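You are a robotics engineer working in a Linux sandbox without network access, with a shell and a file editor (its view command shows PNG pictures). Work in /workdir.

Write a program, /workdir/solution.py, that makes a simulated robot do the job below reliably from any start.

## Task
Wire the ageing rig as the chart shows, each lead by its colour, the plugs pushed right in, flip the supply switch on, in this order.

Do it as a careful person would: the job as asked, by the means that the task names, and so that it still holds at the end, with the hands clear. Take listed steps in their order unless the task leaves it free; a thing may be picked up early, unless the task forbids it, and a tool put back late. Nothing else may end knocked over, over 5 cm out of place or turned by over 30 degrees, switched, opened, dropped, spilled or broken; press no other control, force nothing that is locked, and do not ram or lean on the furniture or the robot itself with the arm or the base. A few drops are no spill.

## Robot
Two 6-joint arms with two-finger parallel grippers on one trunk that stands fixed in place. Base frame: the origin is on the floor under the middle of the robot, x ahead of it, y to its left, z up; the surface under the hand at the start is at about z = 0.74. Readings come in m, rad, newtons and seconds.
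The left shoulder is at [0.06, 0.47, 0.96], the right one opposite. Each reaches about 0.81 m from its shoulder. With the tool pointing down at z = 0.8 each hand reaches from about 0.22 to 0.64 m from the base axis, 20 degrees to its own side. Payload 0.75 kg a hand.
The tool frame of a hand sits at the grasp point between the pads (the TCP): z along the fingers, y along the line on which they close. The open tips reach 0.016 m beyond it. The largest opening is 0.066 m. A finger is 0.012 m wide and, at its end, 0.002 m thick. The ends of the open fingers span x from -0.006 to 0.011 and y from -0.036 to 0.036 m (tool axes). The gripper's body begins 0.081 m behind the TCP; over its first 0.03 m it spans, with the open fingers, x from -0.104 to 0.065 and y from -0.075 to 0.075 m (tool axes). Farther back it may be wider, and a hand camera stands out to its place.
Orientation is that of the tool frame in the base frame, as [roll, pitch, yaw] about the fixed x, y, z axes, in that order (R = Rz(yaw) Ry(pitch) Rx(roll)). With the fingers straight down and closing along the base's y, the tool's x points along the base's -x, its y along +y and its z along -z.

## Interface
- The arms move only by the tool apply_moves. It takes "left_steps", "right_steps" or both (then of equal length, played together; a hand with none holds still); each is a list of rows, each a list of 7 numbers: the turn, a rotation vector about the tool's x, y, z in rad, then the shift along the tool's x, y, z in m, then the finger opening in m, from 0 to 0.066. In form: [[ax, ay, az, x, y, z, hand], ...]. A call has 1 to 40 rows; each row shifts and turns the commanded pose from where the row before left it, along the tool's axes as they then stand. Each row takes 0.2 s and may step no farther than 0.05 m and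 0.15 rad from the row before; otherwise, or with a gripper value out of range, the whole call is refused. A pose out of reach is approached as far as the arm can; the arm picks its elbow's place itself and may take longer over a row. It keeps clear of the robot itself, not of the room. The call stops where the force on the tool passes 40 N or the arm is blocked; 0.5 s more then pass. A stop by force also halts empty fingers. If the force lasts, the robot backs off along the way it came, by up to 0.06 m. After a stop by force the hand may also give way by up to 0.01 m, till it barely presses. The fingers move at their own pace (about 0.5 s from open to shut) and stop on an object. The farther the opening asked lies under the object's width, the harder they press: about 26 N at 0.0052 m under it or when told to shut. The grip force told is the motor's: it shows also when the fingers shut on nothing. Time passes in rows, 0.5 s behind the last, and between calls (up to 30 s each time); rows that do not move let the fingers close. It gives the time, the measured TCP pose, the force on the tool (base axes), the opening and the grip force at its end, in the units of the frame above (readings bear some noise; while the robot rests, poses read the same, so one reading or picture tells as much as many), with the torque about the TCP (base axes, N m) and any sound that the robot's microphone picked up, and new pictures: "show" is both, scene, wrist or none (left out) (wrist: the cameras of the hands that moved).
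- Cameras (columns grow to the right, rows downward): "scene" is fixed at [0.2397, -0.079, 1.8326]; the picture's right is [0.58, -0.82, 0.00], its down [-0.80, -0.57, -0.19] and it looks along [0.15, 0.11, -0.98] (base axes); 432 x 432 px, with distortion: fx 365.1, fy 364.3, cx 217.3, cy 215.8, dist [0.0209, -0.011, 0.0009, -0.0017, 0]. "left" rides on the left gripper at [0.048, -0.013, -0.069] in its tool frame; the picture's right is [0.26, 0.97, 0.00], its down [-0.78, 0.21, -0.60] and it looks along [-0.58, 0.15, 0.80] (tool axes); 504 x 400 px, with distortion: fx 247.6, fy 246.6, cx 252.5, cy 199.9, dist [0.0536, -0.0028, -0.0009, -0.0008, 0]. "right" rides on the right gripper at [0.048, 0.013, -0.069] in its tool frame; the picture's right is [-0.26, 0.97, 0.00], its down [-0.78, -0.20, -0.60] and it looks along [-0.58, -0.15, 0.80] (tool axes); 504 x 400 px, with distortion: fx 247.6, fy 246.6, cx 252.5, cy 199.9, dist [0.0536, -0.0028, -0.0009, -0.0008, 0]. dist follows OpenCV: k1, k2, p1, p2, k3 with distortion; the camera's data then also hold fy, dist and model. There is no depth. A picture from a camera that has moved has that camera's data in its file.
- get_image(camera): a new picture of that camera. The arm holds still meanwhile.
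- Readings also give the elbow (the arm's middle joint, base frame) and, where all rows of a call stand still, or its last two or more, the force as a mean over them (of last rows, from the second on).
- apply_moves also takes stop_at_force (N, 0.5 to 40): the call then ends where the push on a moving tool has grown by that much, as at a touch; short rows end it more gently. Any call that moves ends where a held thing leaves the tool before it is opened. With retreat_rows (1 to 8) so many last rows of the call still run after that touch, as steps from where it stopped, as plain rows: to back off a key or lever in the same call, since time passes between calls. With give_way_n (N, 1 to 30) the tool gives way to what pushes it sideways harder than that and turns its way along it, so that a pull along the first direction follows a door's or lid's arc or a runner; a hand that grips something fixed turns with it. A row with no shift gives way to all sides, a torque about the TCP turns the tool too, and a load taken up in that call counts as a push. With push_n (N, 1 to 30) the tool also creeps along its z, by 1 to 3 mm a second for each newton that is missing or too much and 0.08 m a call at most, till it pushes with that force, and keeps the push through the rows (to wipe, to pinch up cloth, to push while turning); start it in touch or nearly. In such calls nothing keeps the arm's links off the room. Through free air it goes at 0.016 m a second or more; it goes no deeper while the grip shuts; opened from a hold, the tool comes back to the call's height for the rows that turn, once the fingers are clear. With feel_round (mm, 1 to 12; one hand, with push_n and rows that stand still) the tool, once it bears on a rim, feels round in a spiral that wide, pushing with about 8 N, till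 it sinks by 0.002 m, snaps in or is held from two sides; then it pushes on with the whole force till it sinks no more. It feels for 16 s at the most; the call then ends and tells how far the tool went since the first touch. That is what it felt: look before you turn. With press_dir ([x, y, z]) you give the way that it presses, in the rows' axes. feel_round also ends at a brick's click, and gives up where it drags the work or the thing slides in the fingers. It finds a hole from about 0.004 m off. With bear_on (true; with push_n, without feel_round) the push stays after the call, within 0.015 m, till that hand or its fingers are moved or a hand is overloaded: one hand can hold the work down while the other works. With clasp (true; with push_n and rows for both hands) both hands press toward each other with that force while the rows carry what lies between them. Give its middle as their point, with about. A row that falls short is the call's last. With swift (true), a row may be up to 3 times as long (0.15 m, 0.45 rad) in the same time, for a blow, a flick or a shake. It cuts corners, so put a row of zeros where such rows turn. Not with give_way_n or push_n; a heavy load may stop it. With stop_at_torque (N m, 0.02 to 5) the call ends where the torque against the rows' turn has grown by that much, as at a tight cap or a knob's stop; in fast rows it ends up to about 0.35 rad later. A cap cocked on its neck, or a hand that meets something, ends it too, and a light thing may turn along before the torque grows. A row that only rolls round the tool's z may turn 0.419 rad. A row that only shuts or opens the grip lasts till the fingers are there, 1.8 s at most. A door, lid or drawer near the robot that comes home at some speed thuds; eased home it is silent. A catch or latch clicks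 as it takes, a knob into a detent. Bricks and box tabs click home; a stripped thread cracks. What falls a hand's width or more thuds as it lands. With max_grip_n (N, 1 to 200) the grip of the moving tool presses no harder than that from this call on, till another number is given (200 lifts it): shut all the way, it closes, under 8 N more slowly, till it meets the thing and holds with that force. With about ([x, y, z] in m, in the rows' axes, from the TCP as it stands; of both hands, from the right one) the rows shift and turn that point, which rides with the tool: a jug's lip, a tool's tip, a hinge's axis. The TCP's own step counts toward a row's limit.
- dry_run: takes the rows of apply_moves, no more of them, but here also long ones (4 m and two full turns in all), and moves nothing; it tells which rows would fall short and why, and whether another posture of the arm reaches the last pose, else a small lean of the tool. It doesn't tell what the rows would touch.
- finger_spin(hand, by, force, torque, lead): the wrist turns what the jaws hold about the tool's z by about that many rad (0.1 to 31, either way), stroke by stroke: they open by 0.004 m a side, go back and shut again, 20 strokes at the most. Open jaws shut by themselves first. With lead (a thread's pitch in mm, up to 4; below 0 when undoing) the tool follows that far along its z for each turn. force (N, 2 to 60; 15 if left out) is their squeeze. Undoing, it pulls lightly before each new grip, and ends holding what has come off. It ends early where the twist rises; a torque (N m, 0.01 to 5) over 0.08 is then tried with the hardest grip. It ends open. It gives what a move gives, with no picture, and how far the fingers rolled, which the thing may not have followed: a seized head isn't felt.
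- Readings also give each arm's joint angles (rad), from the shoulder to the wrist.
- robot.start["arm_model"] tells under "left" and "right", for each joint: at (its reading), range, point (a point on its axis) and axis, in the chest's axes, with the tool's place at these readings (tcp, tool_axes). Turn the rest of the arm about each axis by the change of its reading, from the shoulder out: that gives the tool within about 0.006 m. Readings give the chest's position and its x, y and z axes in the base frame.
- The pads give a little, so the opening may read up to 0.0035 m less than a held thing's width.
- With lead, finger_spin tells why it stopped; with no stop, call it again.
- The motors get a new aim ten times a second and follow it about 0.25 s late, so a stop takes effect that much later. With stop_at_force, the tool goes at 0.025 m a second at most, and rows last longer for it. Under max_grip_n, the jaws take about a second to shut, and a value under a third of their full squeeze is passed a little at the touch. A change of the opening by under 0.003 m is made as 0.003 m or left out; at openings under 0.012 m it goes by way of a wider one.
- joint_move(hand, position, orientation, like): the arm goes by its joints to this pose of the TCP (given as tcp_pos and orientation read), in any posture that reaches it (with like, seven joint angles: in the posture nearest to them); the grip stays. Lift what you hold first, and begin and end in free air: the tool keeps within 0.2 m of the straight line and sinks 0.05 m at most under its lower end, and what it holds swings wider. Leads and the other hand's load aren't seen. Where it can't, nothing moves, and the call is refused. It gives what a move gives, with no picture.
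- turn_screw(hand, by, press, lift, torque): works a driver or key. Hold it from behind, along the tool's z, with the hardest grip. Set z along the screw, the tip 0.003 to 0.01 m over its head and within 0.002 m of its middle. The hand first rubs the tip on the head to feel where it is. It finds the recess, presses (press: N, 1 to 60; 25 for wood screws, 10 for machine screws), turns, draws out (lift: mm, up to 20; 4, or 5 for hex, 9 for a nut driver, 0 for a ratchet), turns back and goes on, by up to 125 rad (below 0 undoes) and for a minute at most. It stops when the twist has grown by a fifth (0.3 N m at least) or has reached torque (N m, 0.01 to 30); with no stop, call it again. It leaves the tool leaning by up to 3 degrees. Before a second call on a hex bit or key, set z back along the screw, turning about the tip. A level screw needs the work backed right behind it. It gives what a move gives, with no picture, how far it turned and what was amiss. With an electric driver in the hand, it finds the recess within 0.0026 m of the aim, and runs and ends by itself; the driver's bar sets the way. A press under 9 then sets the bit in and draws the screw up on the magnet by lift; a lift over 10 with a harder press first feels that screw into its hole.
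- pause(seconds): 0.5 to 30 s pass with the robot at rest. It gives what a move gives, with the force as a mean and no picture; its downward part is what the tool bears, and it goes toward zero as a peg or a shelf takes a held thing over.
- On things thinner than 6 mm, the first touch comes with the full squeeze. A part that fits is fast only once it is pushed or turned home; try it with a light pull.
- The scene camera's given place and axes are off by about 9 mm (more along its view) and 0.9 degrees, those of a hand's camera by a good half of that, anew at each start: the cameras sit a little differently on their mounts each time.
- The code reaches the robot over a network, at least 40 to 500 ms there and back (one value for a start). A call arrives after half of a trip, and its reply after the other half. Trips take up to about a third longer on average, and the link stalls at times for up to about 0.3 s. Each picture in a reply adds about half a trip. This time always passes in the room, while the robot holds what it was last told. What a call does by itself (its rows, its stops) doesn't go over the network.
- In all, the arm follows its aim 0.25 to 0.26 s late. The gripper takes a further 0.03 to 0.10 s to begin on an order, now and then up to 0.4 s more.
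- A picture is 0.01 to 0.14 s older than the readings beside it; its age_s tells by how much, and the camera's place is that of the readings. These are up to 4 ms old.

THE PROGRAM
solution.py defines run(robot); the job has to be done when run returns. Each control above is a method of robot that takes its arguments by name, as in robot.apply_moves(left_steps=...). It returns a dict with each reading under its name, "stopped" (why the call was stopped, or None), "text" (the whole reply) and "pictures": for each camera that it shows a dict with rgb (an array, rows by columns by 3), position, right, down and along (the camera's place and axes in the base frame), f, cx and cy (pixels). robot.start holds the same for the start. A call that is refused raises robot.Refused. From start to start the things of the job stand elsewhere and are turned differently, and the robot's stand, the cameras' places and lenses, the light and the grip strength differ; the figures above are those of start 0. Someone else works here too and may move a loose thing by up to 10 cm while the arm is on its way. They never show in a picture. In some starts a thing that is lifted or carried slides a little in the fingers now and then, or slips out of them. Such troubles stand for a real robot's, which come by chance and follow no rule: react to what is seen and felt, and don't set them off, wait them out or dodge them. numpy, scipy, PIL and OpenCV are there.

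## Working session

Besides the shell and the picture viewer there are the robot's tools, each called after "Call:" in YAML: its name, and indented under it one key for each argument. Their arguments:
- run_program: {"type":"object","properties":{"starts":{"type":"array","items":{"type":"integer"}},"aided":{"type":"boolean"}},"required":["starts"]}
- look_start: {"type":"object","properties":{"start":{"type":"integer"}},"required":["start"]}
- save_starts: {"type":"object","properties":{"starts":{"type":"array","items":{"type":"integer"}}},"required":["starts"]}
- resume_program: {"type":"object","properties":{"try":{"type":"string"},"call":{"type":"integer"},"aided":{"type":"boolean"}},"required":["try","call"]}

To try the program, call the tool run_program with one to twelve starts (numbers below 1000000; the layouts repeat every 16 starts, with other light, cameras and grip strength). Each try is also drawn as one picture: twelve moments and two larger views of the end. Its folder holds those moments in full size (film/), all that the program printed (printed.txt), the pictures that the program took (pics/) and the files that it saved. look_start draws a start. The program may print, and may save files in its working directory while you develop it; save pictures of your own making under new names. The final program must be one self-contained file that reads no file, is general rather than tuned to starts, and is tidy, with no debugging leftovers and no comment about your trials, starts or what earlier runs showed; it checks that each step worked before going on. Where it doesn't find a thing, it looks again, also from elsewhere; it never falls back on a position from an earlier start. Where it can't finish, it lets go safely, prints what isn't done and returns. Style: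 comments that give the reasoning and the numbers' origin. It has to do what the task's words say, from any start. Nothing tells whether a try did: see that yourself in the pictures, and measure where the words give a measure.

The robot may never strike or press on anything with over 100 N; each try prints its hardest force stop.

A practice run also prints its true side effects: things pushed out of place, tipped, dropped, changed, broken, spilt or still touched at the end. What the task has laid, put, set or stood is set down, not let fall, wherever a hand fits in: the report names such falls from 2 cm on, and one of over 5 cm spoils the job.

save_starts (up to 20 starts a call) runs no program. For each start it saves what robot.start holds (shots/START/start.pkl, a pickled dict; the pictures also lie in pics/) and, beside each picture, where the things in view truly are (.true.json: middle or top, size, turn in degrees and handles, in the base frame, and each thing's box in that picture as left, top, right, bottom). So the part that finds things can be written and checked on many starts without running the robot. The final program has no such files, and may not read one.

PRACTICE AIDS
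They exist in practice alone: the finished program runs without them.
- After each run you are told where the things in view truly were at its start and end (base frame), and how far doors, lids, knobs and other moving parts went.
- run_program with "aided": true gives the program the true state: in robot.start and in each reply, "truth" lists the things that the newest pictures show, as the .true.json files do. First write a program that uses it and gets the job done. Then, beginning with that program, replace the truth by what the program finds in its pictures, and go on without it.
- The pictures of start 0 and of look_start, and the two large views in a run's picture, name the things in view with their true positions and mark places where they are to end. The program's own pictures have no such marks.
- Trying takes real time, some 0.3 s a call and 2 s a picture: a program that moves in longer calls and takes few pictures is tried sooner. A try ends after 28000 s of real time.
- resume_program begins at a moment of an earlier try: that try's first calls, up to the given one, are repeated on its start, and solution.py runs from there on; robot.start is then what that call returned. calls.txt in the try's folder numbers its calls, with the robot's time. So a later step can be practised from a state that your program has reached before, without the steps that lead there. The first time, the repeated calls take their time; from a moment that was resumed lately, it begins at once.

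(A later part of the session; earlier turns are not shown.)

View /workdir/v/a.png

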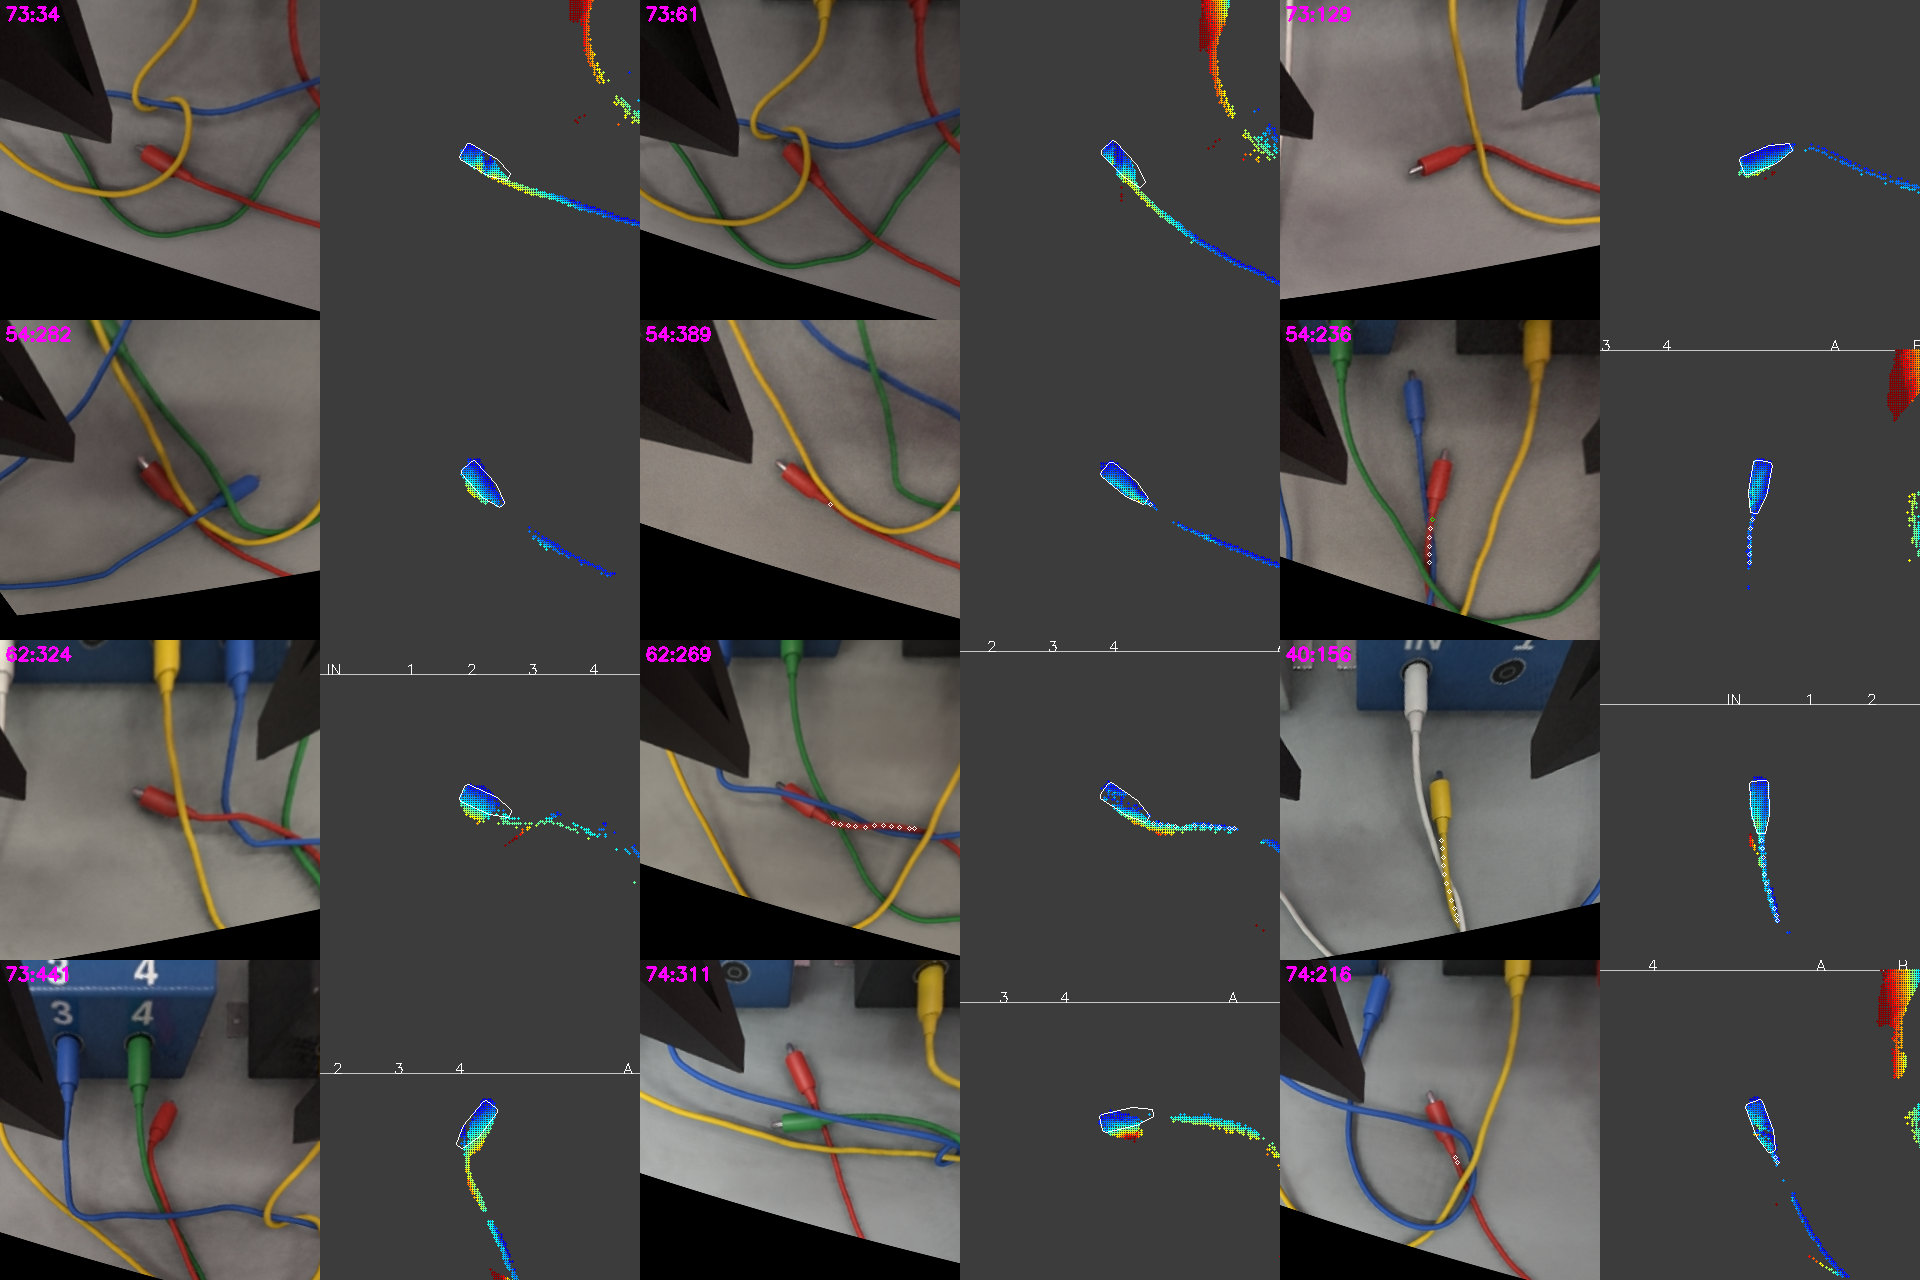

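```bash
cd /workdir && wc -l src/*.py && cat src/50_leads.py
```

```text
  126 src/10_head.py
  246 src/20_arm.py
  153 src/30_rig.py
   50 src/40_see.py
  226 src/50_leads.py
  229 src/60_plan.py
  498 src/70_job.py
 1528 total
# ---------------------------------------------------------------- finding the leads

def lathed(*profile):
    """Points on a solid of revolution about x, from pairs of x and radius in mm."""
    return MM * np.array([[x, radius * np.cos(angle), radius * np.sin(angle)]
                          for x, radius in profile for angle in np.radians(range(0, 360, 10))])


# A plug, measured in pictures. Its frame sits in the middle of its body, with x along the pin.
PLUG_RADIUS, SHOULDER, PIN_LENGTH, CABLE_RADIUS = 6.5 * MM, 13 * MM, 10 * MM, 2 * MM
BODY = lathed((13, 5.2), (11.5, 6.4), (-10, 6.4), (-13, 5.2))
SLEEVE = lathed((-13, 4), (-23, 2.6))
# The supply, the dimmer and the lamps' box.
BOXES = [block((0, 84), span, (0, 72)) for span in ((81, 190), (-215, 35), (-500, -260))]
# The table before the rig, at the height of a lying plug's axis.
TABLE_RASTER = 1.5 * MM
TABLE = grid(np.array([-0.34, -0.65, PLUG_RADIUS]), TABLE_RASTER * Y, TABLE_RASTER * X, 670, 235)
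# What a pixel shows if it isn't a lead.
BARE, HIDDEN = len(COLOURS), len(COLOURS) + 1


def lying(at, degrees):
    """A plug that lies flat on the table."""
    return twist([at[0], at[1], PLUG_RADIUS, 0, 0, np.radians(degrees)])


def seated(socket):
    return frame(SOCKETS[socket] - SHOULDER * X)


def bearing(direction):
    return np.degrees(np.arctan2(direction[1], direction[0]))


class LeadView:
    """A view with each pixel sorted as part of a lead, bare or hidden."""

    def __init__(self, view):
        self.view, rgb = view, cv2.GaussianBlur(view.rgb, (0, 0), 0.7)
        fingers = view.covered(view.finger(1)) | view.covered(view.finger(-1))
        boxes = [view.covered(box) for box in BOXES]
        table = ~(fingers | np.any(boxes, axis=0))
        neutral = np.median(rgb[table], axis=0)
        self.tints = tint(rgb, neutral)
        self.brightness = ((rgb + 10) / (neutral + 10)).mean(axis=2)

        # White shows as 1.45 to 1.8 times the brightness of the table around it, but for a shaded rim.
        grey = table & (abs(self.tints) < 0.15)
        around = cv2.blur(grey * self.brightness, (71, 71)) / (cv2.blur(grey * 1.0, (71, 71)) + 1e-6)
        index = colour_index(self.tints, 0.45)
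        index[grown(grey & (self.brightness > 1.17 * around), 1) & (index < 0)] = COLOURS.index("white")
        self.labels = np.where(index < 0, BARE, index).astype(np.uint8)
        self.labels[fingers | boxes[1] & (index == COLOURS.index("blue"))] = HIDDEN

    def label(self, points, labels=None):
        return cv2.remap(self.labels if labels is None else labels, self.view.project(points).astype(np.float32),
                         None, cv2.INTER_NEAREST, borderValue=HIDDEN)

    def share_shown(self, plug):
        """How much of a plug that lay here would be in sight."""
        return (self.label(carry(plug, BODY)[None]) != HIDDEN).mean()

    def amount(self, colour):
        """How much each pixel looks like this lead: about 1 more on it than beside it."""
        if colour == "white":
            return (2 * self.brightness * np.clip(1 - abs(self.tints), 0, 1)).astype(np.float32)
        ratio = self.tints / TINTS[colour]
        return np.clip(ratio.real - abs(ratio.imag), 0, 1.1).astype(np.float32)


def outline(view, plug):
    """Points of a plug's visible outline, one a mm, with outward steps of 1 mm in the picture."""
    per_mm = MM / view.pixel_size(plug[:3, 3])
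    near_finger = view.covered(view.finger(-view.arm.sign, 0.35), 1)
    points, steps = [], []
    for part, other in ((BODY, SLEEVE), (SLEEVE, BODY)):
        pixels = view.project(carry(plug, part)).astype(np.float32)
        ring = cv2.convexHull(pixels, returnPoints=False)[:, 0]
        ring = np.r_[ring, ring[0]]
        edges = np.diff(pixels[ring], axis=0)
        run = np.r_[0, np.cumsum(norm(edges, axis=1))]
        hidden = near_finger | view.covered(carry(plug, other), 0)
        for place in np.interp(np.arange(0, run[-1] - 0.01, per_mm), run, range(len(run))):
            k = int(place)
            point = part[ring[k]] + (place - k) * (part[ring[k + 1]] - part[ring[k]])
            column, row = (pixels[ring[k]] + (place - k) * edges[k]).round().astype(int)
            if 0 <= row < hidden.shape[0] and 0 <= column < hidden.shape[1] and not hidden[row, column]:
                points.append(point)
                steps.append(edges[k, ::-1] * [1, -1] * per_mm / norm(edges[k]))
    return np.reshape(points, (-1, 3)), np.reshape(steps, (-1, 2))


def fit_plug(sights, colour, plug, spread, in_hand=False):
    """The pose near a guess at which the plug's outline lies best on the edges of its colour,
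    and the mean contrast along it. spread is how far the guess may be off: mm along the
    plug's axes, then degrees about them. The search narrows a cloud of candidates."""
    spread = np.r_[MM * np.array(spread[:3]), np.radians(spread[3:])]
    amounts = [sight.amount(colour) for sight in sights]
    random, middle, scatter = np.random.default_rng(0), np.zeros(6), np.eye(6)
    finest = max(0.6, 1.2 * sights[0].view.pixel_size(plug[:3, 3]) / MM)
    for reach in np.geomspace(2.5, finest, 14):
        tries = middle + random.normal(size=(300, 6)) @ np.linalg.cholesky(scatter).T
        poses, contrasts = plug @ twist(tries * spread), [np.zeros((300, 1))]
        for sight, amount in zip(sights, amounts):
            points, steps = outline(sight.view, plug @ twist(middle * spread))
            if len(points):
                pixels = sight.view.project(points @ poses[:, :3, :3].mT + poses[:, None, :3, 3])
                inner, outer = (cv2.remap(amount, (pixels + way * reach * steps).astype(np.float32), None,
                                          cv2.INTER_LINEAR, borderMode=cv2.BORDER_REPLICATE) for way in (-1, 1))
                # In the fingers' shade white is barely lighter or darker than the table behind it.
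                contrasts.append(np.tanh(2.5 * abs(inner - outer) if in_hand and colour == "white" else inner - outer))
        contrasts = np.hstack(contrasts)
        best = np.argsort((tries ** 2).sum(axis=1) / 2 - contrasts.sum(axis=1))[:25]
        middle, scatter = tries[best].mean(axis=0), np.cov(tries[best].T) + 0.4 * scatter
    return plug @ twist(middle * spread), contrasts[best].mean()


def plug_pattern(degrees):
    """A plug from above: its colour counts on the body and the start of the cable, and counts
    against it beside and before the body."""
    offsets = grid(-20 * (X + Y), Y, X, 41, 41) * TABLE_RASTER / MM
    along, aside = offsets @ heading(degrees), abs(offsets @ heading(degrees + 90))
    body = (abs(along) < 12) & (aside > 2) & (aside < 5.5)
    tail = (along < -14) & (along > -29) & (aside < 1.6)
    free = (abs(along) < 14) & (abs(aside - 10) < 1.5) | (abs(along - 21) < 4) & (aside < 6)
    return (0.7 * body / body.sum() + 0.3 * tail / tail.sum() - free / free.sum()).astype(np.float32)


class Survey:
    """What some views from above show of the leads on the table."""

    def __init__(self, views, taken):
        self.sights = [LeadView(view) for view in views]
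        maps = []
        for sight in self.sights:
            labels = sight.labels.copy()
            for socket in taken:
                labels[sight.view.covered(carry(seated(socket), np.r_[BODY, SLEEVE]), 1)] = HIDDEN
            maps.append(sight.label(TABLE, labels))
        self.maps = np.array(maps)

    def shows(self, plug):
        """Whether some view would show all of a plug that lay here."""
        return any(sight.share_shown(plug) == 1 for sight in self.sights)

    def plugs(self, colour):
        """The loose plugs of a colour: how plainly each shows, and its pose."""
        own = (self.maps == COLOURS.index(colour)).sum(axis=0)
        bare = (self.maps == BARE).sum(axis=0)
        # Where other things hide the table in every view, the colour is as likely as not.
        share = ((own + 0.1) / (own + bare + 0.2)).astype(np.float32)
        thick = cv2.erode(share, cv2.getStructuringElement(cv2.MORPH_ELLIPSE, (7, 7))) > 0.3
        thick &= cv2.blur((own > 0) * 1.0, (13, 13)) > 0.2
        thick &= ~grown(cv2.blur(share, (21, 21)) > 0.68, 12)  # a plug fills under half of 30 by 30 mm
        windows = np.lib.stride_tricks.sliding_window_view(np.pad(share, 20), (41, 41))[thick]
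        headings = range(-180, 180, 10)
        scores = np.tensordot(windows, [plug_pattern(degrees) for degrees in headings], ([1, 2], [1, 2]))
        places, found = TABLE[thick], []
        while (score := scores.max(initial=0)) > 0.45:  # a plug in full view scores 0.7 to 0.9
            place, turn = np.unravel_index(scores.argmax(), scores.shape)
            rough = lying(places[place], headings[turn])
            scores[(abs(carry(inv(rough), places)) < [0.032, 0.009, 1]).all(axis=1)] = 0
            sights = [sight for sight in self.sights if sight.share_shown(rough) > 0.5]
            if sights:
                plug, contrast = fit_plug(sights, colour, rough, (2, 2, 0, 0, 0, 8))
                if contrast > 0.27:  # plugs give 0.35 to 0.6, bunched cables and other things about 0.2
                    found.append((score + contrast, plug))
        return found

    def course(self, colour, socket):
        """Points along a lead, from its far end to the end at this socket. The far end is the
        point of its colour that takes the most short steps to get to."""
        seen = (self.maps == COLOURS.index(colour)).any(axis=0) & (TABLE[..., 0] < 0)
        points = np.vstack([SOCKETS[socket], TABLE[::2, ::2][cv2.blur(seen * 1.0, (3, 3))[::2, ::2] > 0.5]])
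        steps = norm((points - points[:, None])[..., :2], axis=2) / MM
        steps[1:][steps[1:] > 30] = 0  # no step; other leads seldom hide more than 30 mm of it
        _, previous = dijkstra(steps ** 2, indices=0, return_predecessors=True)
        ways = [[index] for index in range(len(points))]
        for way in ways:
            while way[-1] > 0:
                way.append(previous[way[-1]])
        return points[max(ways, key=len)]

    def room_beside(self, colour, piece):
        """How far to either side of a piece of cable the table is bare in all views. It has to be
        so over 36 mm, since on a shorter stretch another cable may hide right under this one."""
        own = (self.maps == COLOURS.index(colour)).any(axis=0)
        other = ((self.maps < BARE) & (self.maps != COLOURS.index(colour))).any(axis=0)
        along, aside, _ = abs(carry(inv(piece), TABLE[own | other])).T
        return np.sort(np.r_[aside[(along < 18 * MM) & (other[own | other] | (aside > 6 * MM))], [0.05] * 3])[2]

    def cloud(self, spot):
        """Points on the leads within 0.13 m of a spot, and their colours' indices. A point
        counts where two views show one colour and none shows bare ground. That leaves a
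        streak of 20 mm or so upright through each cable, whose middle is its height."""
        ground = grid(spot * [1, 1, 0] - 0.13 * (X + Y), 1.5 * MM * Y, 1.5 * MM * X, 174, 174)
        heights = np.arange(-8, 65, 4) * MM
        labels = np.array([[sight.label(ground + height * Z) for height in heights] for sight in self.sights])
        possible = (labels != BARE).all(axis=0) & (ground[..., 0] < 0)
        points, indices = [], []
        for index in range(len(COLOURS)):
            filled = possible & ((labels == index).sum(axis=0) >= 2)
            columns = (filled.sum(axis=0) >= 2) & filled[heights > 0].any(axis=0)
            filled = filled[:, columns]
            points.append(ground[columns] + np.outer(heights @ filled / filled.sum(axis=0), Z))
            indices += [index] * len(points[-1])
        return np.vstack(points), np.array(indices)


def trace_tail(plug, points):
    """Poses along the cable behind a plug, 6 mm apart, from the points of its colour."""
    at, way, tail = carry(plug, -22 * MM * X), plug[:3, 0], []
    for _ in range(18):
        # A crossing cable may hide a step or two.
        for step in (6 * MM, 12 * MM, 18 * MM):
            near = points[norm((points - at + step * way)[:, :2], axis=1) < 4.5 * MM]
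            if len(near) >= 4:
                break
        else:
            break
        way = heading(bearing(at - near.mean(axis=0) + 4 * MM * way))
        at = near.mean(axis=0)
        tail.append(lying(at, bearing(way)))
    return tail
```

```bash
cd /workdir && cat src/60_plan.py
```

```text
# ---------------------------------------------------------------- planning grips and places

def lattice(corners, counts):
    """Points all through a solid with eight corners, given in block()'s order."""
    shares = np.array(list(itertools.product(*(np.linspace(0, 1, count) for count in counts))))
    weights = np.prod(abs(shares[:, None] - list(itertools.product((1, 0), repeat=3))), axis=2)
    return weights @ corners


# The gripper's body from the robot's description, its camera, and a finger, in the tool frame.
HAND_POINTS = np.r_[lattice(block((-104, 65), (-75, 75), (-81, -111)), (9, 9, 2)),
                    lattice(block((30, 70), (-30, 30), (-64, -81)), (3, 3, 2))]
FINGER_POINTS = lattice(FINGER, (9, 3, 5))
# What the hand keeps out of, with some mm to spare: the boxes, the lamps that stand on the
# last one, and the chart behind them.
KEEP_OUT = [block((-3, 90), (-505, 195), (-50, 76)), block((58, 90), (-485, -275), (0, 156)),
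            block((98, 500), (-900, 900), (0, 900))]


def has_room(hand, opening, taken):
    """Whether the hand keeps clear of the rig, the plugs in it and, but for its fingers, the table."""
    body = carry(hand, HAND_POINTS)
    finger = FINGER_POINTS + opening / 2 * Y
    points = np.r_[body, carry(hand, finger), carry(hand, finger * [1, -1, 1])]
    solids = KEEP_OUT + [SOCKETS[socket] + block((-38, 0), (-9, 9), (-50, 9)) for socket in taken]
    return body[:, 2].min() > 30 * MM and not any(
        ((points > solid[0]) & (points < solid[-1])).all(axis=1).any() for solid in solids)


def hand_at(arm, handle, tilt, roll, opening, clearance):
    """The hand's pose with its fingers' ends astride a handle (a plug or a piece of cable) and
    their lowest corner this far above the table. Positive roll leans it toward its shoulder."""
    hand = posture(np.zeros(3), bearing(handle[:3, 0]), tilt, -arm.sign * roll)
    ends = carry(hand, np.r_[FINGER[:2] + opening / 2 * Y, FINGER[:2] - opening / 2 * Y])
    place = carry(handle, -MM * X) - ends.mean(axis=0)
    return shifted(hand, [place[0], place[1], clearance - ends[:, 2].min()])


def hand_when_home(arm, socket, hold, spare=0.04):
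    """The hand's pose at which a plug with this pose in it is home, or None where the arm
    cannot take that. A round plug may go in rolled, which lengthens the arm's reach."""
    options = []
    for roll in (0, 10, -10, 20, 30):
        hand = seated(socket) @ twist([0, 0, 0, np.radians(-arm.sign * roll), 0, 0]) @ inv(hold)
        ease = arm.ease(hand)
        if ease > spare and has_room(hand, 2 * PLUG_RADIUS, []):
            options.append((min(ease, 0.2) - 0.004 * abs(roll), hand))
    return max(options, key=lambda option: option[0])[1] if options else None


TILTS = (22, 18, 30)  # degrees; they keep the gripper's body off the lamps when a plug goes in


def hand_on_socket(arm, socket):
    """The hand's pose on a plug that is home in this socket, or None where the arm doesn't reach it."""
    plug = lying((0, 0), 0)
    hands = (hand_when_home(arm, socket, held(hand_at(arm, plug, tilt, 0, 0, MM), plug)) for tilt in TILTS)
    return next((hand for hand in hands if hand is not None), None)


def grips(arm, handle, opening, taken, clearance=1.2 * MM, tilts=TILTS, rolls=(0, 10, -10)):
    """The hand's poses that can take a handle from above, the best first."""
    for tilt, roll in itertools.product(tilts, rolls):
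        hand = hand_at(arm, handle, tilt, roll, opening, clearance)
        if can_come_down(arm, hand, opening, taken):
            yield hand


def any_grips(arm, handle, opening, taken, clearance):
    """The grips that serve merely to move a handle: the hand may lean more and face either way."""
    return [hand for turn in (0, np.pi) for hand in grips(
        arm, shifted(handle, 0, turn * Z), opening, taken, clearance, (22, 8, -10, -25), (0, 15, -15))]


def can_come_down(arm, hand, opening, taken):
    return has_room(hand, opening, taken) and arm.ease(hand) > 0 and arm.ease(shifted(hand, 0.05 * Z)) > -0.05


def grip_to_insert(arm, plug, socket, opening, taken):
    """A grip on a loose plug that also serves to push it into its socket, or None."""
    return next((hand for hand in grips(arm, plug, opening, taken)
                 if hand_when_home(arm, socket, held(hand, plug)) is not None), None)


def held(hand, plug):
    """A plug's pose in a hand that has shut on it: the fingers centre and align it."""
    hold = inv(hand) @ plug
    axis = hold[:3, 0] * [1, 0, 1] / norm(hold[[0, 2], 0])
    return frame(hold[:3, 3] * [1, 0, 1], np.c_[axis, Y, np.cross(axis, Y)])


LEAD_LENGTH = 0.41    # between the plugs' sleeves
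LEAD_SPAN = 0.37      # it is too stiff to be pulled straighter than this
FARTHEST_GRIP = 0.67  # from under the shoulder, with the fingers tilted straight away from it


class Surroundings:
    """A loose plug with the cable behind it and all other parts of leads near it."""

    def __init__(self, survey, colour, plug):
        self.survey, self.plug = survey, plug
        points, indices = survey.cloud(plug[:3, 3])
        own, low = indices == COLOURS.index(colour), points[:, 2] < 18 * MM
        self.tail = trace_tail(plug, points[own & low])
        # What is higher hangs over the plug, unless two views see it just in line with the plug.
        in_line = sum(self.covers(eye + (points - eye) * (eye[2] - 5 * MM) / (eye[2] - points[:, 2:]))
                      for eye in (sight.view.eye[:3, 3] for sight in survey.sights))
        self.others = points[~(own & (low & self.covers(points) | (in_line >= 2)))]

    def covers(self, points):
        """Which points lie on the plug or its cable, seen from above."""
        inside = (abs(carry(inv(self.plug), points) + 5 * MM * X) < [0.025, 0.01, 1]).all(axis=1)
        for piece in self.tail:
            inside |= (abs(carry(inv(piece), points)) < [0.008, 0.006, 1]).all(axis=1)
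        return inside

    def room_beside(self, handle, half_length, above=-1.0):
        """How far to either side of a handle no other lead lies or hangs."""
        points = abs(carry(inv(handle), self.others[self.others[:, 2] > above]))
        return np.sort(np.r_[points[points[:, 0] < half_length, 1], [0.05] * 3])[2]  # two may be stray

    def opening_for(self, handle):
        """The widest useful opening at which the fingers' ends (12 by 2 mm) come down freely. A
        lead that came between them would be carried along and pulled out of its socket."""
        return min(2 * (self.room_beside(handle, 9 * MM) - 2.5 * MM), 24 * MM)

    def way_out(self):
        """How far the plug has to be drawn back before it is lifted, to leave behind what lies on its nose."""
        return (22 if self.room_beside(self.plug @ frame(17 * MM * X), 9 * MM) < 8 * MM else 6) * MM

    def places(self, handle, socket, anchor, arms, least):
        """Poses to lay the plug down in for one of these arms, the best first: near but at least this
        far away, free of other leads, facing the rig and within the lead's length of its other end."""
        options = []
        for x, y, degrees in itertools.product(np.arange(-0.22, -0.06, 0.015), np.arange(-0.5, 0.2, 0.015),
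                                               range(-75, 76, 15)):
            place = lying((x, y), degrees)
            if anchor is not None and norm(carry(place, -SHOULDER * X) - anchor) > LEAD_SPAN:
                continue
            if all(norm(arm.toward_shoulder(place[:3, 3])[:2]) > FARTHEST_GRIP for arm in arms):
                continue
            way = gap(handle, place @ inv(self.plug) @ handle)
            length = norm(way[:2])
            # The cable swings about a point some 0.13 m behind the plug. Any other turn springs back.
            swing = np.arctan(carry(inv(self.plug), place[:3, 3])[1] / 0.13)
            cost = (length + 3 * max(least - length, 0) + 0.08 * abs(way[5] - swing)
                    + 0.0002 * abs(degrees) + 0.1 * abs(y - SOCKETS[socket][1]))
            if length < 0.12 and self.survey.shows(place):
                path = lying(handle[:3, 3] + way[:3] / 2, bearing(way))
                cost -= 8 * min(self.room_beside(place, 28 * MM), 26 * MM)
                cost += 8 * max(8 * MM - self.room_beside(path, length / 2, above=12 * MM), 0)
            else:
                cost -= 8 * 14 * MM  # unseen ground counts as fairly free
            options.append((cost, place))
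        return [place for _, place in sorted(options, key=lambda option: option[0])]


def hauls(survey, colour, anchor):
    """Ways to draw a lead's loose end out from under other leads, the best first: a free piece of its
    cable, the opening to take it with, and places to bring it to. Its other end is at socket anchor."""
    course = survey.course(colour, anchor)
    pieces = [lying(course[k:k + 9].mean(axis=0), bearing(course[k] - course[k + 8])) for k in range(0, len(course) - 8, 2)]
    lengths = np.cumsum([0] + [apart(a, b) for a, b in zip(pieces, pieces[1:])])
    for piece, length in zip(pieces, lengths):
        opening = min(2 * (survey.room_beside(colour, piece) - 3 * MM), 24 * MM)
        # The views are from afar, so the fingers need some play.
        if opening > 18 * MM and length < 0.6 * lengths[-1]:
            here, bend = piece[:3, 3], carry(piece, 0.04 * X)
            tether = max(0.85 * (lengths[-1] - length), norm(here - SOCKETS[anchor]))
            spots = grid(np.array([-0.27, here[1] - 0.2, here[2]]), 0.02 * Y, 0.02 * X, 21, 7).reshape(-1, 3)
            spots = spots[norm(spots - SOCKETS[anchor], axis=1) < tether]
            # The plug trails the cable, and should get as far as the free piece, facing the rig.
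            lacking = np.maximum(length + 0.06 - norm(spots - bend, axis=1), 0)
            costs = norm(spots - here, axis=1) + 3 * lacking + 0.001 * abs(bearing((bend - spots).T))
            yield piece, opening, [lying(spot, bearing(bend - spot)) for spot in spots[costs.argsort()[:10]]]


# ---------------------------------------------------------------- the order of the plugs

def cable_route(a, b):
    """Roughly the bow in which a lead lies between two plugs, as a cubic curve."""
    ends = [carry(plug, -23 * MM * X) for plug in (a, b)]
    bulge = 0.6 * np.sqrt(max(LEAD_LENGTH ** 2 - norm(ends[0] - ends[1]) ** 2, 0.01))
    t = np.linspace(0, 1, 60)[:, None]
    return ((1 - t) ** 3 * ends[0] + 3 * t * (1 - t) ** 2 * (ends[0] - bulge * a[:3, 0])
            + 3 * t * t * (1 - t) * (ends[1] - bulge * b[:3, 0]) + t ** 3 * ends[1])


def best_order(plugs, mates, done, failures):
    """The order in which to bring these loose plugs to their sockets so that as few as possible
    lie under a cable when their turn comes. Short ways and untroubled sockets come early."""

    def pose(socket, is_in):
        if is_in:
            return seated(socket)
        # A plug that has not been seen lies beside its mate, most likely.
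        return plugs[socket] if socket in plugs else shifted(
            plugs.get(mates[socket], seated(mates[socket])), 0.075 * np.sign(SOCKETS[socket] - SOCKETS[mates[socket]]))

    @functools.cache
    def cover(socket, end, end_is_in, mate_is_in):
        route = cable_route(pose(end, end_is_in), pose(mates[end], mate_is_in))[:30]  # this end's half
        doubt = 0.025 if end_is_in or mate_is_in else 0.015
        return np.exp(-(norm((route - plugs[socket][:3, 3])[:, :2], axis=1).min() / doubt) ** 2)

    @functools.cache
    def strain(socket):
        """What speaks against a lead's first end going here. A lead that is laid across itself
        curls up, and one that is spread wide drags its other plug about."""
        span = SOCKETS[socket] - pose(mates[socket], False)[:3, 3]
        spread = span[1] * np.sign(SOCKETS[socket] - SOCKETS[mates[socket]])[1]
        return 3 * (spread < 0.015) + 5 * max(norm(span) - 0.28, 0)

    @functools.cache
    def rest(taken):
        options = []
        for socket in sorted(plugs.keys() - taken):
            cost, order = rest(taken | {socket})
            cost += sum(cover(socket, end, end in taken, mates[end] in taken) for end in mates if end != socket)
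            cost += 0 if mates[socket] in taken else strain(socket)
            # The supply's lead comes first, or a neighbour that is linked with it drags it far off.
            cost += len(order) * (0.05 * norm(plugs[socket][:3, 3] - SOCKETS[socket])
                                  + 1.5 * (failures[socket] // 3) - 2 * (socket in ("OUT", "IN")))
            options.append((cost, [socket] + order))
        return min(options, default=(0, []))

    return rest(frozenset(done))[1]
```

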